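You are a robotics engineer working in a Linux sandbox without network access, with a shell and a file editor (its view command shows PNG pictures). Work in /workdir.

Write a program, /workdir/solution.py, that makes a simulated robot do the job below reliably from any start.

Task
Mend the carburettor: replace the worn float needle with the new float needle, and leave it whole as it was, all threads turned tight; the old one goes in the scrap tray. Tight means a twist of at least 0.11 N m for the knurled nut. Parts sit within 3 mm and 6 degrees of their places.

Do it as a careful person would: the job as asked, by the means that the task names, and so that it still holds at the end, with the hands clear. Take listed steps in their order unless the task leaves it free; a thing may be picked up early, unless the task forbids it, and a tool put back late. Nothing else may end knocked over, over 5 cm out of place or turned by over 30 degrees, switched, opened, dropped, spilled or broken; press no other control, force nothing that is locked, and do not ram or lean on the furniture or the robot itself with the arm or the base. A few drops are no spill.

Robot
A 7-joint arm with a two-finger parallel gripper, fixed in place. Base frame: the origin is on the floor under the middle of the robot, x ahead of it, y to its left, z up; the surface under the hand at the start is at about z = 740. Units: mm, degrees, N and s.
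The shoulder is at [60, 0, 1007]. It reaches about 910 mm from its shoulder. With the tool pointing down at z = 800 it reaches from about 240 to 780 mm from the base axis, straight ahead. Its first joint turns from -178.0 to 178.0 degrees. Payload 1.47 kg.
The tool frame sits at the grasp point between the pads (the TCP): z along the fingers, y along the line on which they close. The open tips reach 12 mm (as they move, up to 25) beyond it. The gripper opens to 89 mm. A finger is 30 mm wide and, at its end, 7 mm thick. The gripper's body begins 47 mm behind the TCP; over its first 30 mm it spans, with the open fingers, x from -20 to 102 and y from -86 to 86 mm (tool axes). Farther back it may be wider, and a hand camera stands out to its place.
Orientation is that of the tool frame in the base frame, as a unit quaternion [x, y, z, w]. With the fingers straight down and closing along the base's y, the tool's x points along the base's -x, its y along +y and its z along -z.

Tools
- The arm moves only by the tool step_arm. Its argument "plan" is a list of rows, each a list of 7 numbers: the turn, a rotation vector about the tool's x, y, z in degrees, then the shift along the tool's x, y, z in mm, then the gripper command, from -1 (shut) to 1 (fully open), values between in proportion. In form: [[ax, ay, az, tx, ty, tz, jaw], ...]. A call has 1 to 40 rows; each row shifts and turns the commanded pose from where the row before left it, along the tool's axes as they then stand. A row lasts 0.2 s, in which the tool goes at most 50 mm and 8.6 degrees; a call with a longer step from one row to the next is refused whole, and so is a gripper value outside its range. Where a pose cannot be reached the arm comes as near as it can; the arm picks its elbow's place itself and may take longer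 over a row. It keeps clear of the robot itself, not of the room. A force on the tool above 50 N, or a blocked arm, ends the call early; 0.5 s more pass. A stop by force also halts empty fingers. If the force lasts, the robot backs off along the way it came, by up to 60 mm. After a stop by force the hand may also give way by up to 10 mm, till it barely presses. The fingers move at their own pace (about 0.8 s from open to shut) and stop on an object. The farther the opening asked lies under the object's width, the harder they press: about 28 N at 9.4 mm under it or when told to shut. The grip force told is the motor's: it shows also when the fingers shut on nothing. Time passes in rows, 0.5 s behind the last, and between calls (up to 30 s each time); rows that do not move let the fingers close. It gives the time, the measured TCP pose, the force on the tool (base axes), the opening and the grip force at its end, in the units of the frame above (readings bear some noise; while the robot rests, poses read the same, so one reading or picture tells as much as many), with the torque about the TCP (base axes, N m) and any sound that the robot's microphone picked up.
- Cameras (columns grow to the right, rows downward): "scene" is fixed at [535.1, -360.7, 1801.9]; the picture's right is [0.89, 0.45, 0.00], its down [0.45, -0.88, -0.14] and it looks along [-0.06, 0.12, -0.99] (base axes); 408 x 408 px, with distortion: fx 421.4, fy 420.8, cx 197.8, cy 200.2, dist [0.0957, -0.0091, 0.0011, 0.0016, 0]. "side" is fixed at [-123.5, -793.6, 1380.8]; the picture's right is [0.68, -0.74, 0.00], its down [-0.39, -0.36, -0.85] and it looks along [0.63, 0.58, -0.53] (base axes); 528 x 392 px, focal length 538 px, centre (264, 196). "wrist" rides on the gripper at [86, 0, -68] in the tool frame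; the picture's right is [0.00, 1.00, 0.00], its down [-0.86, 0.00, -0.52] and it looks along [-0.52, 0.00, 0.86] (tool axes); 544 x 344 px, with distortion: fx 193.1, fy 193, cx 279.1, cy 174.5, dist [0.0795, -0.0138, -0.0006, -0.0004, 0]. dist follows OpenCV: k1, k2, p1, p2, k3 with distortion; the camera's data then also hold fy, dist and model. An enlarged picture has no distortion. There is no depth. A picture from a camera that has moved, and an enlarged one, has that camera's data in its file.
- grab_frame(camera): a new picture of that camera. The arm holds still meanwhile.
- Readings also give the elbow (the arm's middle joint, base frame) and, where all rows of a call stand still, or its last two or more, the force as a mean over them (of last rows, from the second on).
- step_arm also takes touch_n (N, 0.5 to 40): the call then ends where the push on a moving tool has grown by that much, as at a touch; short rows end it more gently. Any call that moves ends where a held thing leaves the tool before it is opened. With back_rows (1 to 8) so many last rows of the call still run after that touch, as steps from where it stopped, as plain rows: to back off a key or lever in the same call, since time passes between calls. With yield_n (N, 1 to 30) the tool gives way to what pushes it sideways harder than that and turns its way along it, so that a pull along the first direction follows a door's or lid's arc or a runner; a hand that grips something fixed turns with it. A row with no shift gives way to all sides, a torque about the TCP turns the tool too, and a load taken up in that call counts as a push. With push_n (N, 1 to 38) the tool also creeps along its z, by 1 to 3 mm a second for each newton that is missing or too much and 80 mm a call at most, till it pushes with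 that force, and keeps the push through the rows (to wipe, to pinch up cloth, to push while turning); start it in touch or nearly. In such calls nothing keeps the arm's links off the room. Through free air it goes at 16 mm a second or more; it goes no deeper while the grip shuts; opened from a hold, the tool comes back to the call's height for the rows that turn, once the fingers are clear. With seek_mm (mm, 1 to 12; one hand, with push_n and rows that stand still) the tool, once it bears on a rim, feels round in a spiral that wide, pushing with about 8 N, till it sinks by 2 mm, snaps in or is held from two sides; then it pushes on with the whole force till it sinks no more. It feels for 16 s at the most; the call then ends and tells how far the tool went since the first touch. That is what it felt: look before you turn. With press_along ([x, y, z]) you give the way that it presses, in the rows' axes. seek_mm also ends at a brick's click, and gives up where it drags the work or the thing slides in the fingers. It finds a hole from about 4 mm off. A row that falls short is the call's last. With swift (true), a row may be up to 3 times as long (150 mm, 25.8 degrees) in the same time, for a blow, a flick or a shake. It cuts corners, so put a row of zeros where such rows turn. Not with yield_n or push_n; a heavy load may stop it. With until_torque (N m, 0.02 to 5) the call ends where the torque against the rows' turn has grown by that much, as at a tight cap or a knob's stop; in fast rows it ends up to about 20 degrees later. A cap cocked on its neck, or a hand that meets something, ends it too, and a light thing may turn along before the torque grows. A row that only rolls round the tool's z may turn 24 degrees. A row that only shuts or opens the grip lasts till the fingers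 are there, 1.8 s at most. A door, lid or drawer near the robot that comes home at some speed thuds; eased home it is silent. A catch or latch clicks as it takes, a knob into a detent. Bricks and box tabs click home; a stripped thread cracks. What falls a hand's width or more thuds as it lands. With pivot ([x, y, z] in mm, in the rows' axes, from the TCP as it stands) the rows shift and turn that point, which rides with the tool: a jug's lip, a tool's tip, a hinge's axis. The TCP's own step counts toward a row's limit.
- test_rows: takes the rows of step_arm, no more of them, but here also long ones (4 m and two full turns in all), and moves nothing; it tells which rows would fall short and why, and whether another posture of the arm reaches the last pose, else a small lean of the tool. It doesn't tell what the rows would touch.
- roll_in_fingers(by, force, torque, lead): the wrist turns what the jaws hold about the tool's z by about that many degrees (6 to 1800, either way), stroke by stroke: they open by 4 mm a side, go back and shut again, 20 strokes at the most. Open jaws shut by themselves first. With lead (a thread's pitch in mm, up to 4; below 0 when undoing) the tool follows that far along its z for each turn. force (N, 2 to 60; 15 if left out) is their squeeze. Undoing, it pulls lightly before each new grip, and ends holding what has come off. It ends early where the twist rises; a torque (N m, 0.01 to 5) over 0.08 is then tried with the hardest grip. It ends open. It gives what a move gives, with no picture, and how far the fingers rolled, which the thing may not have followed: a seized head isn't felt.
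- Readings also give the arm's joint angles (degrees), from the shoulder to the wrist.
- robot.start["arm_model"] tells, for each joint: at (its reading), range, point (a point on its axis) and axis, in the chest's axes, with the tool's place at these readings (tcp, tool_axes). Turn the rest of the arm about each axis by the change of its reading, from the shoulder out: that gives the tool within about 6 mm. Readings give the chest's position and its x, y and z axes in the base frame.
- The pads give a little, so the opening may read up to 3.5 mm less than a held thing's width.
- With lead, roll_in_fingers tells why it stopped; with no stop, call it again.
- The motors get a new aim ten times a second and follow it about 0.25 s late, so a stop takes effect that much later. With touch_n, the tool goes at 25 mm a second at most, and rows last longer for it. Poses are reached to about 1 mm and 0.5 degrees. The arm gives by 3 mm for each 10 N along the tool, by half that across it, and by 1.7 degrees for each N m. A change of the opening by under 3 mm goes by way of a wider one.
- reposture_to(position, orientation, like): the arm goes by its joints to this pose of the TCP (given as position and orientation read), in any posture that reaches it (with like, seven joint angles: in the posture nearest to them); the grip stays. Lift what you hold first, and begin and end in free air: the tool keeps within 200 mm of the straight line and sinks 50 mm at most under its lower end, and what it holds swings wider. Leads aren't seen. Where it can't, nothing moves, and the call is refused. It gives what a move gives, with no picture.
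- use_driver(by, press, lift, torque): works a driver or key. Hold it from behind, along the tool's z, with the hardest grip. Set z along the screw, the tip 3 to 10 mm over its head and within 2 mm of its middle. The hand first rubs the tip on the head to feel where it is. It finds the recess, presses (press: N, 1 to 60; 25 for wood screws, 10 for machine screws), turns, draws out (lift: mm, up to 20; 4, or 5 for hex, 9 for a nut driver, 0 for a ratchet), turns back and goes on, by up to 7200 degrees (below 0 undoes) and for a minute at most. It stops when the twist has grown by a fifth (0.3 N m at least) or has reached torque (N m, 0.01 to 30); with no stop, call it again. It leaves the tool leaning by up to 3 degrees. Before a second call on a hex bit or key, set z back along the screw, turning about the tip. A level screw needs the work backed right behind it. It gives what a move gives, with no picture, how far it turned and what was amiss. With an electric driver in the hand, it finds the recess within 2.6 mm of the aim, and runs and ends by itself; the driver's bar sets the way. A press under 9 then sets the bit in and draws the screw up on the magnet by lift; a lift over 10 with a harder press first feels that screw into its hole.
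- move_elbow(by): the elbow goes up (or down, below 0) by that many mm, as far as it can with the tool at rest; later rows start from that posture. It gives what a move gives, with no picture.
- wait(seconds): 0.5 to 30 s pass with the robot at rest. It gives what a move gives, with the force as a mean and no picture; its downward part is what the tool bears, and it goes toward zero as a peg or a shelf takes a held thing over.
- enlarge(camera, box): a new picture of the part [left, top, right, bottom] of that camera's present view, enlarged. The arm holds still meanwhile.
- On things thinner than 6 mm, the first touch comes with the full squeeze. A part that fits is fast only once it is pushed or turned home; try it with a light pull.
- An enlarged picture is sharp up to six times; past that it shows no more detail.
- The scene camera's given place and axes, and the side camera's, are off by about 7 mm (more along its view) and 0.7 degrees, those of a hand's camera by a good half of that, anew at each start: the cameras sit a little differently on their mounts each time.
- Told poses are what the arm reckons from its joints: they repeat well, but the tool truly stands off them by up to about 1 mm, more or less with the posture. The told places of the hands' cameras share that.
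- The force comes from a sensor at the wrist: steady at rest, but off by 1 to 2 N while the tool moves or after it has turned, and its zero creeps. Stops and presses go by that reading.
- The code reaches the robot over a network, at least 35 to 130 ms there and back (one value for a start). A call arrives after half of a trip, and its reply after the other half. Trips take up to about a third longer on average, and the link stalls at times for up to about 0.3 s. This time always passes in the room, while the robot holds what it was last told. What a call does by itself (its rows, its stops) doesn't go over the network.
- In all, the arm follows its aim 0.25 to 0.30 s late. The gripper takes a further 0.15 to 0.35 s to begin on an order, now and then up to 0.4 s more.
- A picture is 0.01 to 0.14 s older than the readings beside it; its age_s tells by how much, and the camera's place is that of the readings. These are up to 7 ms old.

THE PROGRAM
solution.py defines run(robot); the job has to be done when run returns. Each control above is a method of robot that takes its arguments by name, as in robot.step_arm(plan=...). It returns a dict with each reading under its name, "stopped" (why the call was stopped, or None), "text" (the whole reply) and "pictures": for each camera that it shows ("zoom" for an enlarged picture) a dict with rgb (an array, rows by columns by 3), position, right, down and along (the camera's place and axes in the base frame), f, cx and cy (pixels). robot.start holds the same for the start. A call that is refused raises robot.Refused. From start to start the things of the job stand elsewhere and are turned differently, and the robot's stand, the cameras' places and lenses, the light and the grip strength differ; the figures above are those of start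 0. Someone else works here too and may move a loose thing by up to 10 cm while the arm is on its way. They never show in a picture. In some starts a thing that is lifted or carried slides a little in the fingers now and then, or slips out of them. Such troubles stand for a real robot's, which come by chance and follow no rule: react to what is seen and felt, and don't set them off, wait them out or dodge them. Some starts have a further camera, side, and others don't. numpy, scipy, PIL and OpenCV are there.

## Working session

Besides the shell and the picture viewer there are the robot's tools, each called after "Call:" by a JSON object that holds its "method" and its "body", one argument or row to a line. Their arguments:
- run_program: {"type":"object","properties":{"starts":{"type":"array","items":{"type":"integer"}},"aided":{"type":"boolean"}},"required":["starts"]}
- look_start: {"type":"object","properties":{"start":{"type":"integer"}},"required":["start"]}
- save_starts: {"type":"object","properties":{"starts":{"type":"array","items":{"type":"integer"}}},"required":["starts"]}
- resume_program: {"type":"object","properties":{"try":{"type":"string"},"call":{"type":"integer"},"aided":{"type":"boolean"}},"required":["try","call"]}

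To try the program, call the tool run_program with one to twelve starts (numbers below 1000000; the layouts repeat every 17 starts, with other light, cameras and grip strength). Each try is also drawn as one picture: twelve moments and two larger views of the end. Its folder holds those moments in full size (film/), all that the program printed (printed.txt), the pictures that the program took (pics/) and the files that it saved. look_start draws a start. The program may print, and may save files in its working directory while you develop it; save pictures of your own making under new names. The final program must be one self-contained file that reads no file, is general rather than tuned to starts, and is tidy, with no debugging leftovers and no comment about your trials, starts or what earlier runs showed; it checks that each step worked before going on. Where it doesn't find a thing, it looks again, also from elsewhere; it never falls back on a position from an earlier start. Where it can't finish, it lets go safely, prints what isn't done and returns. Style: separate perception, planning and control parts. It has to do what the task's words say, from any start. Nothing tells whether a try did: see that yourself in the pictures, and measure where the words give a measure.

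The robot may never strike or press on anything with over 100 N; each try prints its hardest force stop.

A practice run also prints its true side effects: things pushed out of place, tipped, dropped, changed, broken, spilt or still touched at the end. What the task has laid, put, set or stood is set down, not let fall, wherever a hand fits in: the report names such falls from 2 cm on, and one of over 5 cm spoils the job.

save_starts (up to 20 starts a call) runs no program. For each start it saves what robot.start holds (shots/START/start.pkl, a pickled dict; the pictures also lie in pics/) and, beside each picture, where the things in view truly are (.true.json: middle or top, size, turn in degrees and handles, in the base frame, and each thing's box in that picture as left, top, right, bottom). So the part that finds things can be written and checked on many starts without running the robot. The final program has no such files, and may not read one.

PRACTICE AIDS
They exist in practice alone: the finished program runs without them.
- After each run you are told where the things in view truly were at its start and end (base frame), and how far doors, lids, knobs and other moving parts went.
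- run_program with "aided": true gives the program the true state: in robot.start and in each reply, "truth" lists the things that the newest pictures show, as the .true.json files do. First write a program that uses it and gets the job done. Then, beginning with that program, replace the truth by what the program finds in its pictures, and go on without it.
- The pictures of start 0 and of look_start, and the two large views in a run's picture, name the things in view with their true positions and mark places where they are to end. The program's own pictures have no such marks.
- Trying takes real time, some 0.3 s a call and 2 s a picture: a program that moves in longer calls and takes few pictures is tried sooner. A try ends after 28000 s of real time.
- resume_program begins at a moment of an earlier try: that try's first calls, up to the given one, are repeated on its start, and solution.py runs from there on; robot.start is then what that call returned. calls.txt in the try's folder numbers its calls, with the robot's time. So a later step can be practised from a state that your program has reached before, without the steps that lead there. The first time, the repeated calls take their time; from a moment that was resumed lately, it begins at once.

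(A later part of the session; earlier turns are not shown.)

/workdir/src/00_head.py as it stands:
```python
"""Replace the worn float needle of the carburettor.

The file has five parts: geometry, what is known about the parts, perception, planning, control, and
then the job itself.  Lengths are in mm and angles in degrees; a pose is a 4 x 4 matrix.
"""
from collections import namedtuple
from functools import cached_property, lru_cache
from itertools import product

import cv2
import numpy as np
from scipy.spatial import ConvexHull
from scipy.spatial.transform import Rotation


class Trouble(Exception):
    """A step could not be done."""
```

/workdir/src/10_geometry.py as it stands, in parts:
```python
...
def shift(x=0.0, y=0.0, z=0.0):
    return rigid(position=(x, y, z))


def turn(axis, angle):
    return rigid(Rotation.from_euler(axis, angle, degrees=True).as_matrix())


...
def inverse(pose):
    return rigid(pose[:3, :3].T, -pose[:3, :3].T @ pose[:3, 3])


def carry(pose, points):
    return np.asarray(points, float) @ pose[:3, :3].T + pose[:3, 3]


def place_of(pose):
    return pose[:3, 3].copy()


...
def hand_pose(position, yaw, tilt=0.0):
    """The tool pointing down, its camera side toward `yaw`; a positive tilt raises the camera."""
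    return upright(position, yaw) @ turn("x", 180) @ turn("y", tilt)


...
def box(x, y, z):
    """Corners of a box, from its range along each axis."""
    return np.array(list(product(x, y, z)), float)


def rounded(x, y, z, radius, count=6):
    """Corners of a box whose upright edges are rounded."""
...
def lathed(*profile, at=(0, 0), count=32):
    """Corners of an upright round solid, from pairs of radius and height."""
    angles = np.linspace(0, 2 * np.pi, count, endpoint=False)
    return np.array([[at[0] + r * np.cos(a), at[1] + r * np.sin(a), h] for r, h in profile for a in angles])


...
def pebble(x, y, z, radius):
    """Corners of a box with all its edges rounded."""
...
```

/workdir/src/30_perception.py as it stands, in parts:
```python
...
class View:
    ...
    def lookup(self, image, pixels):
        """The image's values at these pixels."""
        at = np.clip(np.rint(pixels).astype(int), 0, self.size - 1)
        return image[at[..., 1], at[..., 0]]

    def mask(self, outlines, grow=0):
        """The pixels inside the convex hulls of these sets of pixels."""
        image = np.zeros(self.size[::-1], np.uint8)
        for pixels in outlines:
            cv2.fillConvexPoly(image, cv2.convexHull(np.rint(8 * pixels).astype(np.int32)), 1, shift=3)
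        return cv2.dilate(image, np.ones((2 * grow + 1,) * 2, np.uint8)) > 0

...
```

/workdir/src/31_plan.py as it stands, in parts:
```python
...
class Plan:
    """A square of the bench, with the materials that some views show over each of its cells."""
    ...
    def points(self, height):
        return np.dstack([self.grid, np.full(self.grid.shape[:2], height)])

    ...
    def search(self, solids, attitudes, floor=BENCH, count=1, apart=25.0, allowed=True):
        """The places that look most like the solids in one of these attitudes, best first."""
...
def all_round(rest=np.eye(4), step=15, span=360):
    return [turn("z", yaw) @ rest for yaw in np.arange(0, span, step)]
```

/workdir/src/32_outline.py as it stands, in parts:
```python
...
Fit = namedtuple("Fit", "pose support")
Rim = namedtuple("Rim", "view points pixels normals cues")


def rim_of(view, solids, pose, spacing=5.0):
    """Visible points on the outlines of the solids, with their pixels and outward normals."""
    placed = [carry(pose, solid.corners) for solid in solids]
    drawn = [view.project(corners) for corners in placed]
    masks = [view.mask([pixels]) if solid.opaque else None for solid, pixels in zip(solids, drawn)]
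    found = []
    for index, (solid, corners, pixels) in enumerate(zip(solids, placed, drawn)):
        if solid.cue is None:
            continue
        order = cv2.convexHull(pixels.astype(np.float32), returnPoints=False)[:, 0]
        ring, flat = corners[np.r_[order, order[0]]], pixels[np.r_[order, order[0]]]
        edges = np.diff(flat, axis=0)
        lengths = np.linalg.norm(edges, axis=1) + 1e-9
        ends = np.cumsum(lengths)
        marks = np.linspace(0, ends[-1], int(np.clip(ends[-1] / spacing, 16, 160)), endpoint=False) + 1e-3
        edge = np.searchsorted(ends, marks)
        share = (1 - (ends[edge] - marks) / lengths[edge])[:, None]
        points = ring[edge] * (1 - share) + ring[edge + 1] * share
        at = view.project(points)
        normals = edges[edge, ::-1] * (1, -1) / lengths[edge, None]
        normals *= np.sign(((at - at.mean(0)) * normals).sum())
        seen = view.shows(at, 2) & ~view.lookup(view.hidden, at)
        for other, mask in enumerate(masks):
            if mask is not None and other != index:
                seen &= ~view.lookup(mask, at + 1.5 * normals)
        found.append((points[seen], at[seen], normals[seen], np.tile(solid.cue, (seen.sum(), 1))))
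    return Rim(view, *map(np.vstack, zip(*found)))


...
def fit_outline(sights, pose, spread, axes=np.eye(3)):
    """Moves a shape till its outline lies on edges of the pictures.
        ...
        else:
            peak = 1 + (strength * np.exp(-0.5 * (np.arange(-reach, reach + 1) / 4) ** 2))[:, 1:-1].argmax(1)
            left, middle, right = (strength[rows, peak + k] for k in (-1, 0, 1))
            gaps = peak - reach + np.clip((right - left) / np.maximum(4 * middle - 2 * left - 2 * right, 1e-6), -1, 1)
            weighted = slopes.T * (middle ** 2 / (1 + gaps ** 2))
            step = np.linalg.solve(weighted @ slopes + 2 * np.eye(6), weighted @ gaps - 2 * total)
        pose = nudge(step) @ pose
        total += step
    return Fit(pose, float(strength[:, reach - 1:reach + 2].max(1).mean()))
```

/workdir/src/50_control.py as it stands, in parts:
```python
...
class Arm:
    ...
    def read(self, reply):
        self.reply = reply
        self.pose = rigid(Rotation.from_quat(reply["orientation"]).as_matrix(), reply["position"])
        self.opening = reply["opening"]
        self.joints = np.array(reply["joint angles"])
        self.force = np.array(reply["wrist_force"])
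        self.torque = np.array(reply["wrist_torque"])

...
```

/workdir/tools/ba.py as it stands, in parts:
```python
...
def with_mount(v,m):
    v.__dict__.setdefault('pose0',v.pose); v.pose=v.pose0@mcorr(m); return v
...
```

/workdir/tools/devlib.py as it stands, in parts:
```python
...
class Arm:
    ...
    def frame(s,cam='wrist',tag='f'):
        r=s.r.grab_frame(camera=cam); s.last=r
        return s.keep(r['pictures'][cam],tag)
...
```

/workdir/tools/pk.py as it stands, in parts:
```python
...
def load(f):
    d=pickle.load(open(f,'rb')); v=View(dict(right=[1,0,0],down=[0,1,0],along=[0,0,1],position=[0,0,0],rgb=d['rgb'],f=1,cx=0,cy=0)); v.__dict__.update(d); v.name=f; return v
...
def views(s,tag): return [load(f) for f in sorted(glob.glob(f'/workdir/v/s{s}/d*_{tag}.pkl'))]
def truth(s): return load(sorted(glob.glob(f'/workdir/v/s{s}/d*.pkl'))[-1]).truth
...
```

View /workdir/v/a.png

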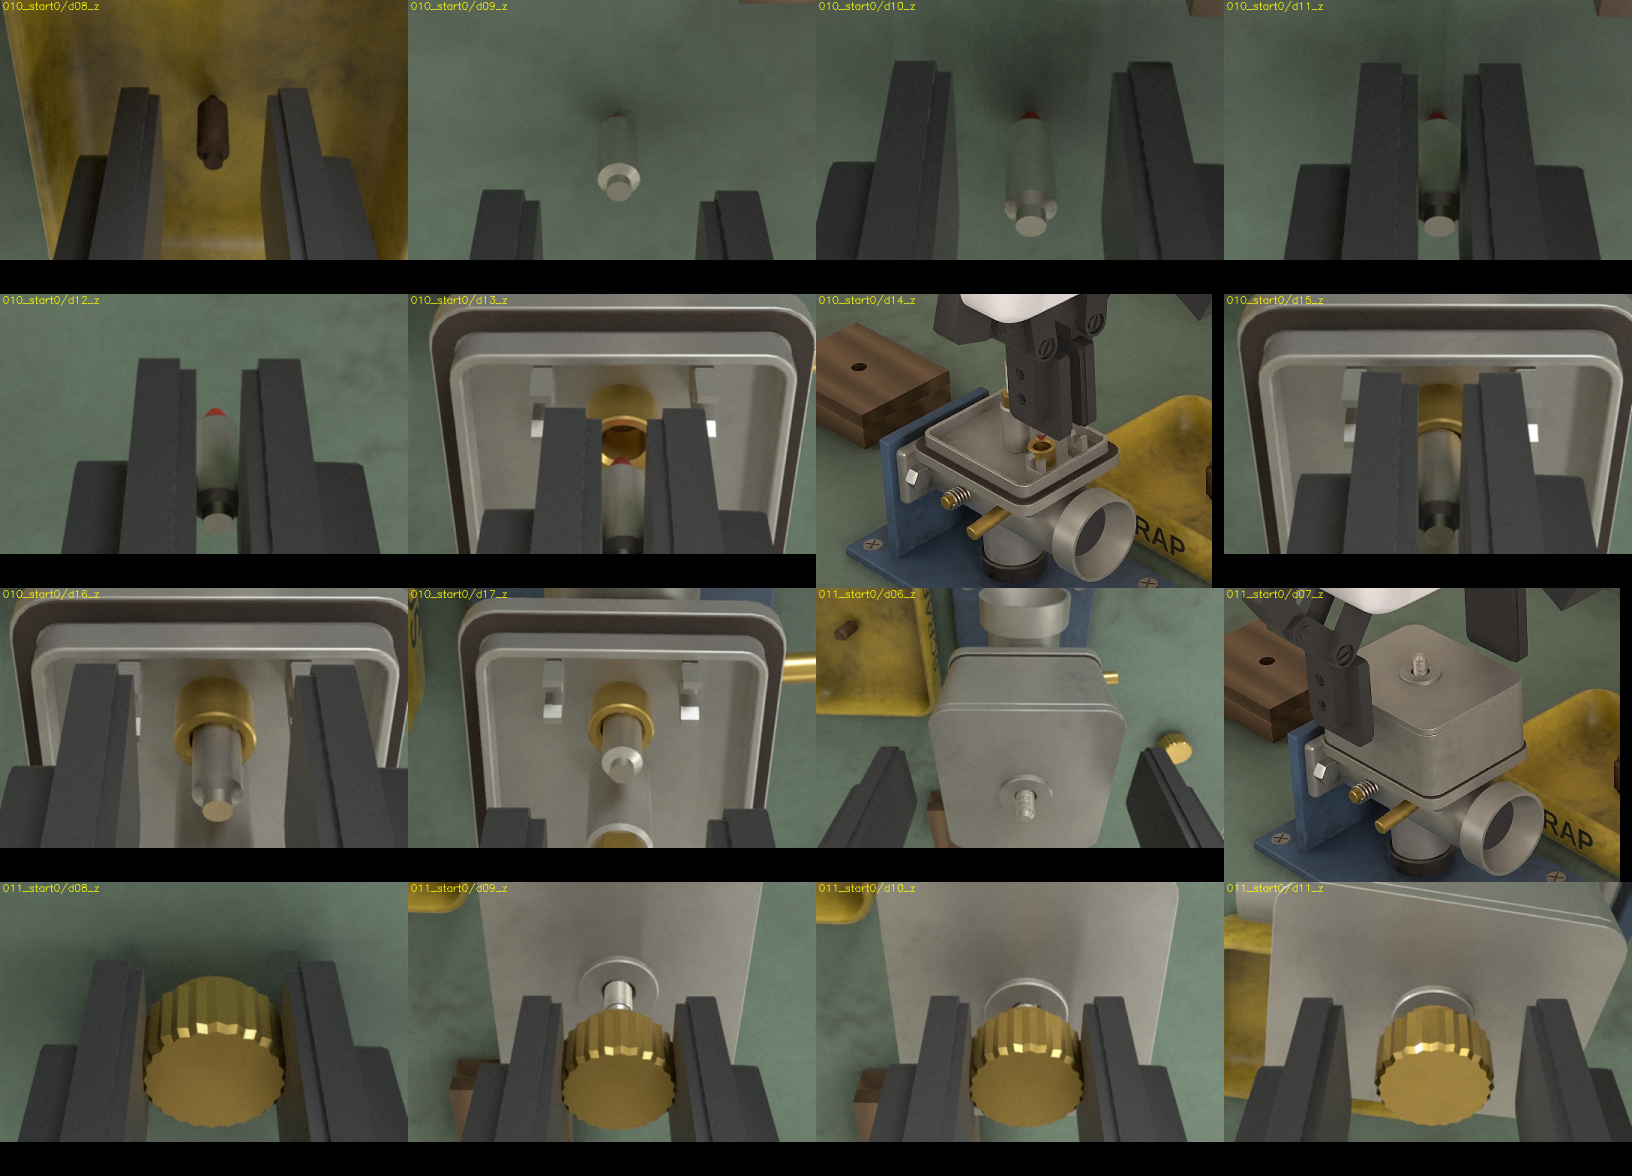

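```bash
cd /workdir && cat > src/20_parts.py <<'EOF'
# ======================================================================================================
# The parts and the hand
# ======================================================================================================
# Each thing has its origin under its middle.  The carburettor's lies on the bench under the stud, with
# x toward its mouth; chamber and float have the same axes when they are fitted.

BENCH = 740.0
SHOULDER = np.array([60.0, 0.0, 1007.0])
FULL_OPENING = 89.0
UPRIGHT = np.eye(4)


def tip_reach(opening):
    """How far the finger tips reach beyond the TCP: they swing on 55 mm links."""
    return float(np.sqrt(55.0 ** 2 - (opening / 2 - 9.0) ** 2) - 30.0)


EOF
cat > src/22_shapes.py <<'EOF'
# What the cameras look for: convex solids and flat marks, each with a cue and a material.  A cue weighs
# the logarithms of red, green and blue so that the sum is higher inside the outline than outside; ANY
# takes every edge.  A material's tint is the logarithm of red and of blue over green, less the bench's.
WARM, RED, BLUE = (5, 0, -5), (12, -12, 0), (-5, 0, 5)
DARK, LIGHT, ANY = (-1.5, -1.5, -1.5), (1.5, 1.5, 1.5), (0, 0, 0)
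BENCH_TINT = (-0.15, -0.22)
TINTS = dict(bench=(0, 0), blue=(-0.02, 0.33), grey=(0.2, 0.06), cream=(0.27, -0.19), brass=(0.39, -0.64),
             brown=(0.46, -0.18), red=(0.9, 0.1))
Solid = namedtuple("Solid", "corners cue material facing", defaults=(None, 0))


def mark(corners, cue, facing=1, material=None):
    """A flat outline that shows only from above (facing 1) or only from below (-1)."""
    return Solid(corners, cue, material, facing)


def moved(pose, solids):
    return [solid._replace(corners=carry(pose, solid.corners)) for solid in solids]


def mirrored(solids):
    return solids + [solid._replace(corners=solid.corners * (1, -1, 1)) for solid in solids]


def finger_shape(opening, cue=None):
    half, tip = opening / 2, tip_reach(opening)

    def slab(width, inner, outer, start, end, radius):
        flat = rounded((-width, width), (tip - start, tip - end), (half + inner, half + outer), radius, 4)
        return flat[:, [0, 2, 1]]

    return mirrored([Solid(slab(14.5, 0, 2.5, 33, 1.4, 2.2), cue), Solid(slab(16, 2, 6.9, 35, 0.7, 2.7), cue),
                     Solid(slab(8, 6, 13.9, 45, 10.7, 1), cue), Solid(slab(17, -2, 30, 70, 29, 1), None)])


def needle_shape(cue, body, tip):
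    return [Solid(lathed((0.9, 0), (2.7, 2.8)), cue, tip),
            Solid(lathed((2.7, 2.8), (3.5, 4.4), (3.5, 16.8), (2.0, 17.7)), cue, body),
            Solid(lathed((2.0, 17.7), (2.0, 20.1)), cue, body)]


NUT_SHAPE = [Solid(lathed((10.9, 4.2), (10.9, 13.2), (10.2, 14.0)), WARM, "brass")]
CHAMBER_TOP = [mark(rounded((-35, 35), (-29, 29), (33.1,), 7), ANY, material="grey")]
CHAMBER_SHAPE = [Solid(rounded((-35, 35), (-29, 29), (0, 33.1), 7), ANY, "grey"), *CHAMBER_TOP,
                 mark(lathed((7.5, 35)), ANY), mark(rounded((-33, 33), (-27, 27), (0,), 5.5), DARK, -1)]
FLOAT_SHAPE = mirrored([Solid(pebble((-24.7, 9), (8.1, 22.5), (0.2, 23.8), 4.3), WARM, "cream"),
                        Solid(box((6.4, 26.3), (8.1, 10), (20.6, 22.7)), WARM, "brass"),
                        Solid(box((24.3, 26.3), (8.1, 10), (8.3, 22.7)), WARM)]) + [
    Solid(box((10.9, 21.3), (-9, 9), (21.1, 22.1)), WARM, "brass"),
    Solid(lathed((1.2, -16), (1.2, 16), at=(25.3, 8.3), count=12)[:, [0, 2, 1]], LIGHT)]
NEW_NEEDLE_SHAPE = needle_shape(RED, "grey", "red") + [mark(lathed((3.5, 16.8)), LIGHT)]
WORN_NEEDLE_SHAPE = needle_shape(RED, "brown", "brown")
BODY_SHAPE = [Solid(box((-74.5, 54.7), (-40, 40), (0, 6)), BLUE, "blue"),
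              Solid(box((-55.3, -50.3), (-30, 30), (5, 66)), BLUE),
              Solid(box((-50, 52), (-18, 18), (32, 68)), None, "grey"),
              Solid(rounded((-37, 37), (-31, 31), (66, 72), 7), None)]
CARB_SHAPE = BODY_SHAPE + moved(shift(z=72), CHAMBER_TOP) + moved(shift(z=107), NUT_SHAPE)

EOF
cat > src/24_things.py <<'EOF'
# How the hand may hold a part.  A grip has the hand's pose in the part's frame.  A pinch is a line of the
# part along which the fingers can close, and the points of its sides that they can take.
Grip = namedtuple("Grip", "frame width gap")
Pinch = namedtuple("Pinch", "axis width points")


@dataclass(eq=False)
class Thing:
    name: str
    bulk: list                  # convex solids that the hand keeps clear of
    shape: list = ()
    period: float = 180.0       # a turn about its z by this much leaves it the same
    tumbles: tuple = ()         # turns from upright after which it can also rest
    grips: tuple = ()           # for taking it off the carburettor and fitting it
    pinches: tuple = ()         # for any other move
    home: np.ndarray = None     # its place on the carburettor
    draw: float = 15.0          # how far it rises to come clear of that place

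    @cached_property
    def corners(self):
        return np.vstack(self.bulk)

    @cached_property
    def middle(self):
        return (self.corners.min(0) + self.corners.max(0)) / 2

    @cached_property
    def radius(self):
        return float(np.linalg.norm(self.corners - self.middle, axis=1).max())

    @cached_property
    def rests(self):
        """Its poses at rest over a point of a level surface, upright first."""
        drops = [(*carry(tumble, self.middle)[:2], carry(tumble, self.corners)[:, 2].min()) for tumble in self.tumbles]
        return [UPRIGHT] + [shift(*-np.array(drop)) @ tumble for drop, tumble in zip(drops, self.tumbles)]

    def twins(self, pose):
        """The poses that cannot be told from this one."""
        return [pose @ turn("z", angle) for angle in np.arange(0, 360, self.period)]


def from_above(position, yaws, width, gap):
    return [Grip(hand_pose(position, yaw), width, gap) for yaw in yaws]


X, Y, Z = np.eye(3)
ON_SIDE, ON_END, ON_HEAD = turn("x", 90), turn("y", 90), turn("y", 180)

NUT = Thing("nut", [lathed((11, 0), (11, 14), count=12)], NUT_SHAPE, 15, (ON_END, ON_HEAD),
            grips=from_above((0, 0, 27), [0], 22, 34), home=shift(z=107), draw=16,
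            pinches=[Pinch(Y, 22, [(0, 0, 9)]), Pinch(Z, 14, [(0, 0, 7)])])
CHAMBER = Thing("chamber", [box((-35, 35), (-29, 29), (0, 35))], CHAMBER_SHAPE, 180, (ON_SIDE, ON_END, ON_HEAD),
                grips=from_above((0, 0, 29), [0], 58, 74) + from_above((0, 0, 26), [90], 70, 84),
                home=shift(z=72), draw=50,
                pinches=[Pinch(Y, 58, [(0, 0, z) for z in (17, 26, 8)]),
                         Pinch(X, 70, [(0, 0, z) for z in (17, 26, 8)])])
FLOAT = Thing("float", [box((-24.7, 26.5), (-22.5, 22.5), (0, 24))], FLOAT_SHAPE, 360,
              (ON_SIDE, turn("x", -90), ON_END, turn("y", -90), ON_HEAD),
              grips=from_above((-6, 0, 33), [0, 180], 45, 57), home=shift(z=72), draw=50,
              pinches=[Pinch(Y, 45, [(x, 0, 12) for x in (-7, 2, -17)]),
                       Pinch(Z, 24, [(-8, y, 12) for y in (-16, 16)])])
NEW_NEEDLE = Thing("new needle", [lathed((3.5, 0), (3.5, 20), count=12)], NEW_NEEDLE_SHAPE, 15, (ON_END, ON_HEAD),
                   grips=from_above((8, 0, 37.5), [0, 180], 7, 20), home=shift(16.1, 0, 72), draw=20,
                   pinches=[Pinch(Y, 7, [(0, 0, z) for z in (14, 10, 6)]), Pinch(Z, 20, [(0, 0, 10)])])
WORN_NEEDLE = replace(NEW_NEEDLE, name="worn needle", shape=WORN_NEEDLE_SHAPE,
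                      grips=from_above((8, 0, 38.5), [0, 180], 7, 20))

CARB = Thing("carburettor", [box((-75, 55), (-40, 40), (0, 6)), box((-56, -40), (-31, 31), (0, 67)),
                             box((-45, 52), (-19, 19), (30, 69)), box((-20, 20), (-20, 20), (0, 32)),
                             box((-38, 38), (-32, 32), (64, 72)), box((-33, 33), (-27, 27), (72, 78)),
                             box((-30, 25), (-43, 0), (40, 62)), lathed((5.5, 72), (5.5, 101), (3, 114), count=8)],
             CARB_SHAPE, 360)
BLOCK = Thing("needle block", [box((-35, 35), (-28, 28), (0, 20))],
              [Solid(box((-35, 35), (-28, 28), (0, 20)), RED, "brown")])
TRAY = Thing("scrap tray", [box((47 * s, 55 * s), (-43, 43), (0, 25)) for s in (-1, 1)]
             + [box((-55, 55), (35 * s, 43 * s), (0, 25)) for s in (-1, 1)],
             [Solid(rounded((-55, 55), (-42.5, 42.5), (25,), 13), WARM, "brass")])
LEAFLET = Thing("leaflet", [np.array([[x, y, z] for x in (-210, 210) for y, z in ((-97, 0), (97, 0), (0, 266))])])
WALL = Thing("wall", [box((-2000, 2000), (0, 300), (0, 1500))])


EOF
python3 - <<'EOF'
p='/workdir/src/00_head.py'
s=open(p).read()
s=s.replace("from functools","from dataclasses import dataclass, replace\nfrom functools")
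open(p,'w').write(s)
p='/workdir/src/32_outline.py'
s=open(p).read()
s=s.replace('''Rim = namedtuple("Rim", "view points pixels normals cues")
''','''Rim = namedtuple("Rim", "view points pixels normals cues weights")


def may_cover(solid, other):
    """Whether the other solid can hide a part of this one's outline."""
    above = (solid.facing * other.corners[:, 2]).min() >= solid.facing * solid.corners[0, 2]
    return other is not solid and not other.facing and above
''')
s=s.replace('''    masks = [view.mask([pixels]) if solid.opaque else None for solid, pixels in zip(solids, drawn)]
    found = []
    for index, (solid, corners, pixels) in enumerate(zip(solids, placed, drawn)):
        if solid.cue is None:
            continue
''','''    masks = [view.mask([pixels]) for pixels in drawn]
    eye = carry(inverse(pose), place_of(view.pose))
    found = [(np.zeros((0, 3)), np.zeros((0, 2)), np.zeros((0, 2)), np.zeros((0, 3)), np.zeros((0, 1)))]
    for solid, corners, pixels in zip(solids, placed, drawn):
        towards = eye - solid.corners[0]
        if solid.cue is None or solid.facing and solid.facing * towards[2] < 0.3 * np.linalg.norm(towards):
            continue
''')
s=s.replace('''        for other, mask in enumerate(masks):
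            if mask is not None and other != index:
                seen &= ~view.lookup(mask, at + 1.5 * normals)
        found.append((points[seen], at[seen], normals[seen], np.tile(solid.cue, (seen.sum(), 1))))
''','''        for other, mask in zip(solids, masks):
            if may_cover(solid, other):
                seen &= ~view.lookup(mask, at + 1.5 * normals)
        found.append((points[seen], at[seen], normals[seen], np.tile(solid.cue, (seen.sum(), 1)),
                      np.full((seen.sum(), 1), len(marks) ** -0.5)))
''')
s=s.replace('''    return Fit(pose, float(strength[:, reach - 1:reach + 2].max(1).mean()))
''','''    weights = np.vstack([rim.weights for rim in rims])[:, 0]
    return Fit(pose, float(np.average(strength[:, reach - 1:reach + 2].max(1), weights=weights)))


def attitudes_of(thing, rest, step=15):
    """The ways in which a thing can be turned while it rests like this."""
    span = thing.period if abs(rest[2, 2]) > 0.9 else 360
    return all_round(rest, step, span)


def recognise(views, thing, near, floor, rests=None):
    """The thing's likeliest pose at rest close to a point; the support counts colours and edges."""
    plan = Plan(views, near, 25 + 2.5 * thing.radius, thing.radius / 22)
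    fits = []
    for rest in rests or thing.rests:
        match = plan.search(thing.shape, attitudes_of(thing, rest), floor)[0]
        if match.score > 0.15:
            slack = 2 + thing.radius / 15
            fit = fit_outline([(view, thing.shape) for view in views], match.pose, (slack, slack, 0.2, 0, 0, 10))
            fits.append(Fit(fit.pose, (match.score + fit.support) / 2))
    return max(fits, key=lambda fit: fit.support, default=Fit(None, 0.0))
''')
open(p,'w').write(s)
EOF
cat > tools/t15.py <<'EOF'
from ba import *
import time
M=pickle.load(open('/workdir/v/mounts.pkl','rb'))
ims=[]
for s in range(17):
    N=np.array(truth(s)['new float needle']['centre']); out='%2d %s'%(s,'L' if N[2]<746 else 'S'); t0=time.time()
    for i,v in enumerate(views(s,'needle')):
        with_mount(v,M[s][:6]); out+=' |'
        fs=[recognise([v],NEW_NEEDLE,N,740,[r]) for r in NEW_NEEDLE.rests]
        out+=' %.2f %.2f %.2f'%tuple(f.support for f in fs)
        f=max(fs,key=lambda f:f.support)
        if f.pose is not None: out+=' e%.1f'%np.linalg.norm((carry(f.pose,(0,0,10))-N)[:2])
    print(out,'%.1fs'%(time.time()-t0))
EOF
python3 tools/t15.py
```

```text
 0 S | 0.68 0.18 0.39 e0.2 | 0.67 0.20 0.38 e0.9 | 0.65 0.22 0.40 e0.6 | 0.65 0.22 0.39 e0.3 1.9s
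 1 L | 0.47 0.61 0.24 e0.2 | 0.46 0.67 0.28 e0.5 | 0.13 0.00 0.00 e31.8 | 0.46 0.68 0.31 e0.5 1.8s
 2 L | 0.46 0.68 0.29 e1.0 | 0.46 0.68 0.30 e0.5 | 0.45 0.61 0.24 e0.4 | 0.46 0.66 0.25 e0.9 1.7s
 3 S | 0.67 0.19 0.38 e0.5 | 0.67 0.19 0.38 e0.4 | 0.64 0.19 0.37 e0.4 | 0.66 0.22 0.41 e0.3 1.8s
 4 L | 0.44 0.64 0.29 e0.8 | 0.46 0.65 0.30 e0.3 | 0.47 0.61 0.28 e0.4 | 0.47 0.59 0.22 e0.6 1.8s
 5 S | 0.68 0.22 0.40 e0.9 | 0.68 0.22 0.40 e0.4 | 0.66 0.23 0.41 e0.4 | 0.66 0.23 0.40 e0.3 2.0s
 6 S | 0.66 0.18 0.38 e0.1 | 0.64 0.19 0.39 e0.3 | 0.15 0.00 0.00 e39.5 1.3s
 7 S | 0.62 0.20 0.37 e1.1 | 0.65 0.23 0.39 e0.9 | 0.63 0.20 0.37 e1.1 | 0.63 0.20 0.39 e1.4 1.9s
 8 S | 0.64 0.17 0.38 e0.3 | 0.67 0.20 0.43 e0.3 | 0.65 0.21 0.40 e0.4 1.5s
 9 S | 0.67 0.21 0.40 e0.4 | 0.66 0.19 0.38 e0.1 | 0.68 0.21 0.41 e0.7 | 0.64 0.22 0.39 e0.3 2.1s
10 L | 0.47 0.57 0.34 e0.4 | 0.50 0.71 0.29 e0.7 | 0.50 0.50 0.31 e25.0 | 0.46 0.68 0.30 e0.7 2.2s
11 S | 0.63 0.16 0.38 e0.2 | 0.67 0.20 0.43 e0.3 | 0.61 0.19 0.37 e0.2 | 0.65 0.24 0.41 e0.2 2.3s
12 S | 0.60 0.19 0.36 e0.9 | 0.57 0.21 0.37 e0.6 | 0.56 0.29 0.33 e0.6 1.8s
13 L | 0.17 0.00 0.00 e43.2 | 0.46 0.67 0.28 e0.7 1.1s
14 L | 0.46 0.56 0.30 e0.4 | 0.54 0.69 0.28 e1.1 | 0.47 0.50 0.37 e0.4 | 0.36 0.27 0.00 e3.3 2.6s
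15 S | 0.67 0.20 0.42 e0.2 | 0.66 0.20 0.39 e0.2 | 0.65 0.21 0.41 e0.1 | 0.63 0.21 0.38 e0.2 2.6s
16 S | 0.68 0.20 0.40 e0.6 | 0.65 0.20 0.38 e0.9 | 0.65 0.22 0.41 e0.6 | 0.64 0.23 0.39 e0.9 2.7s
```

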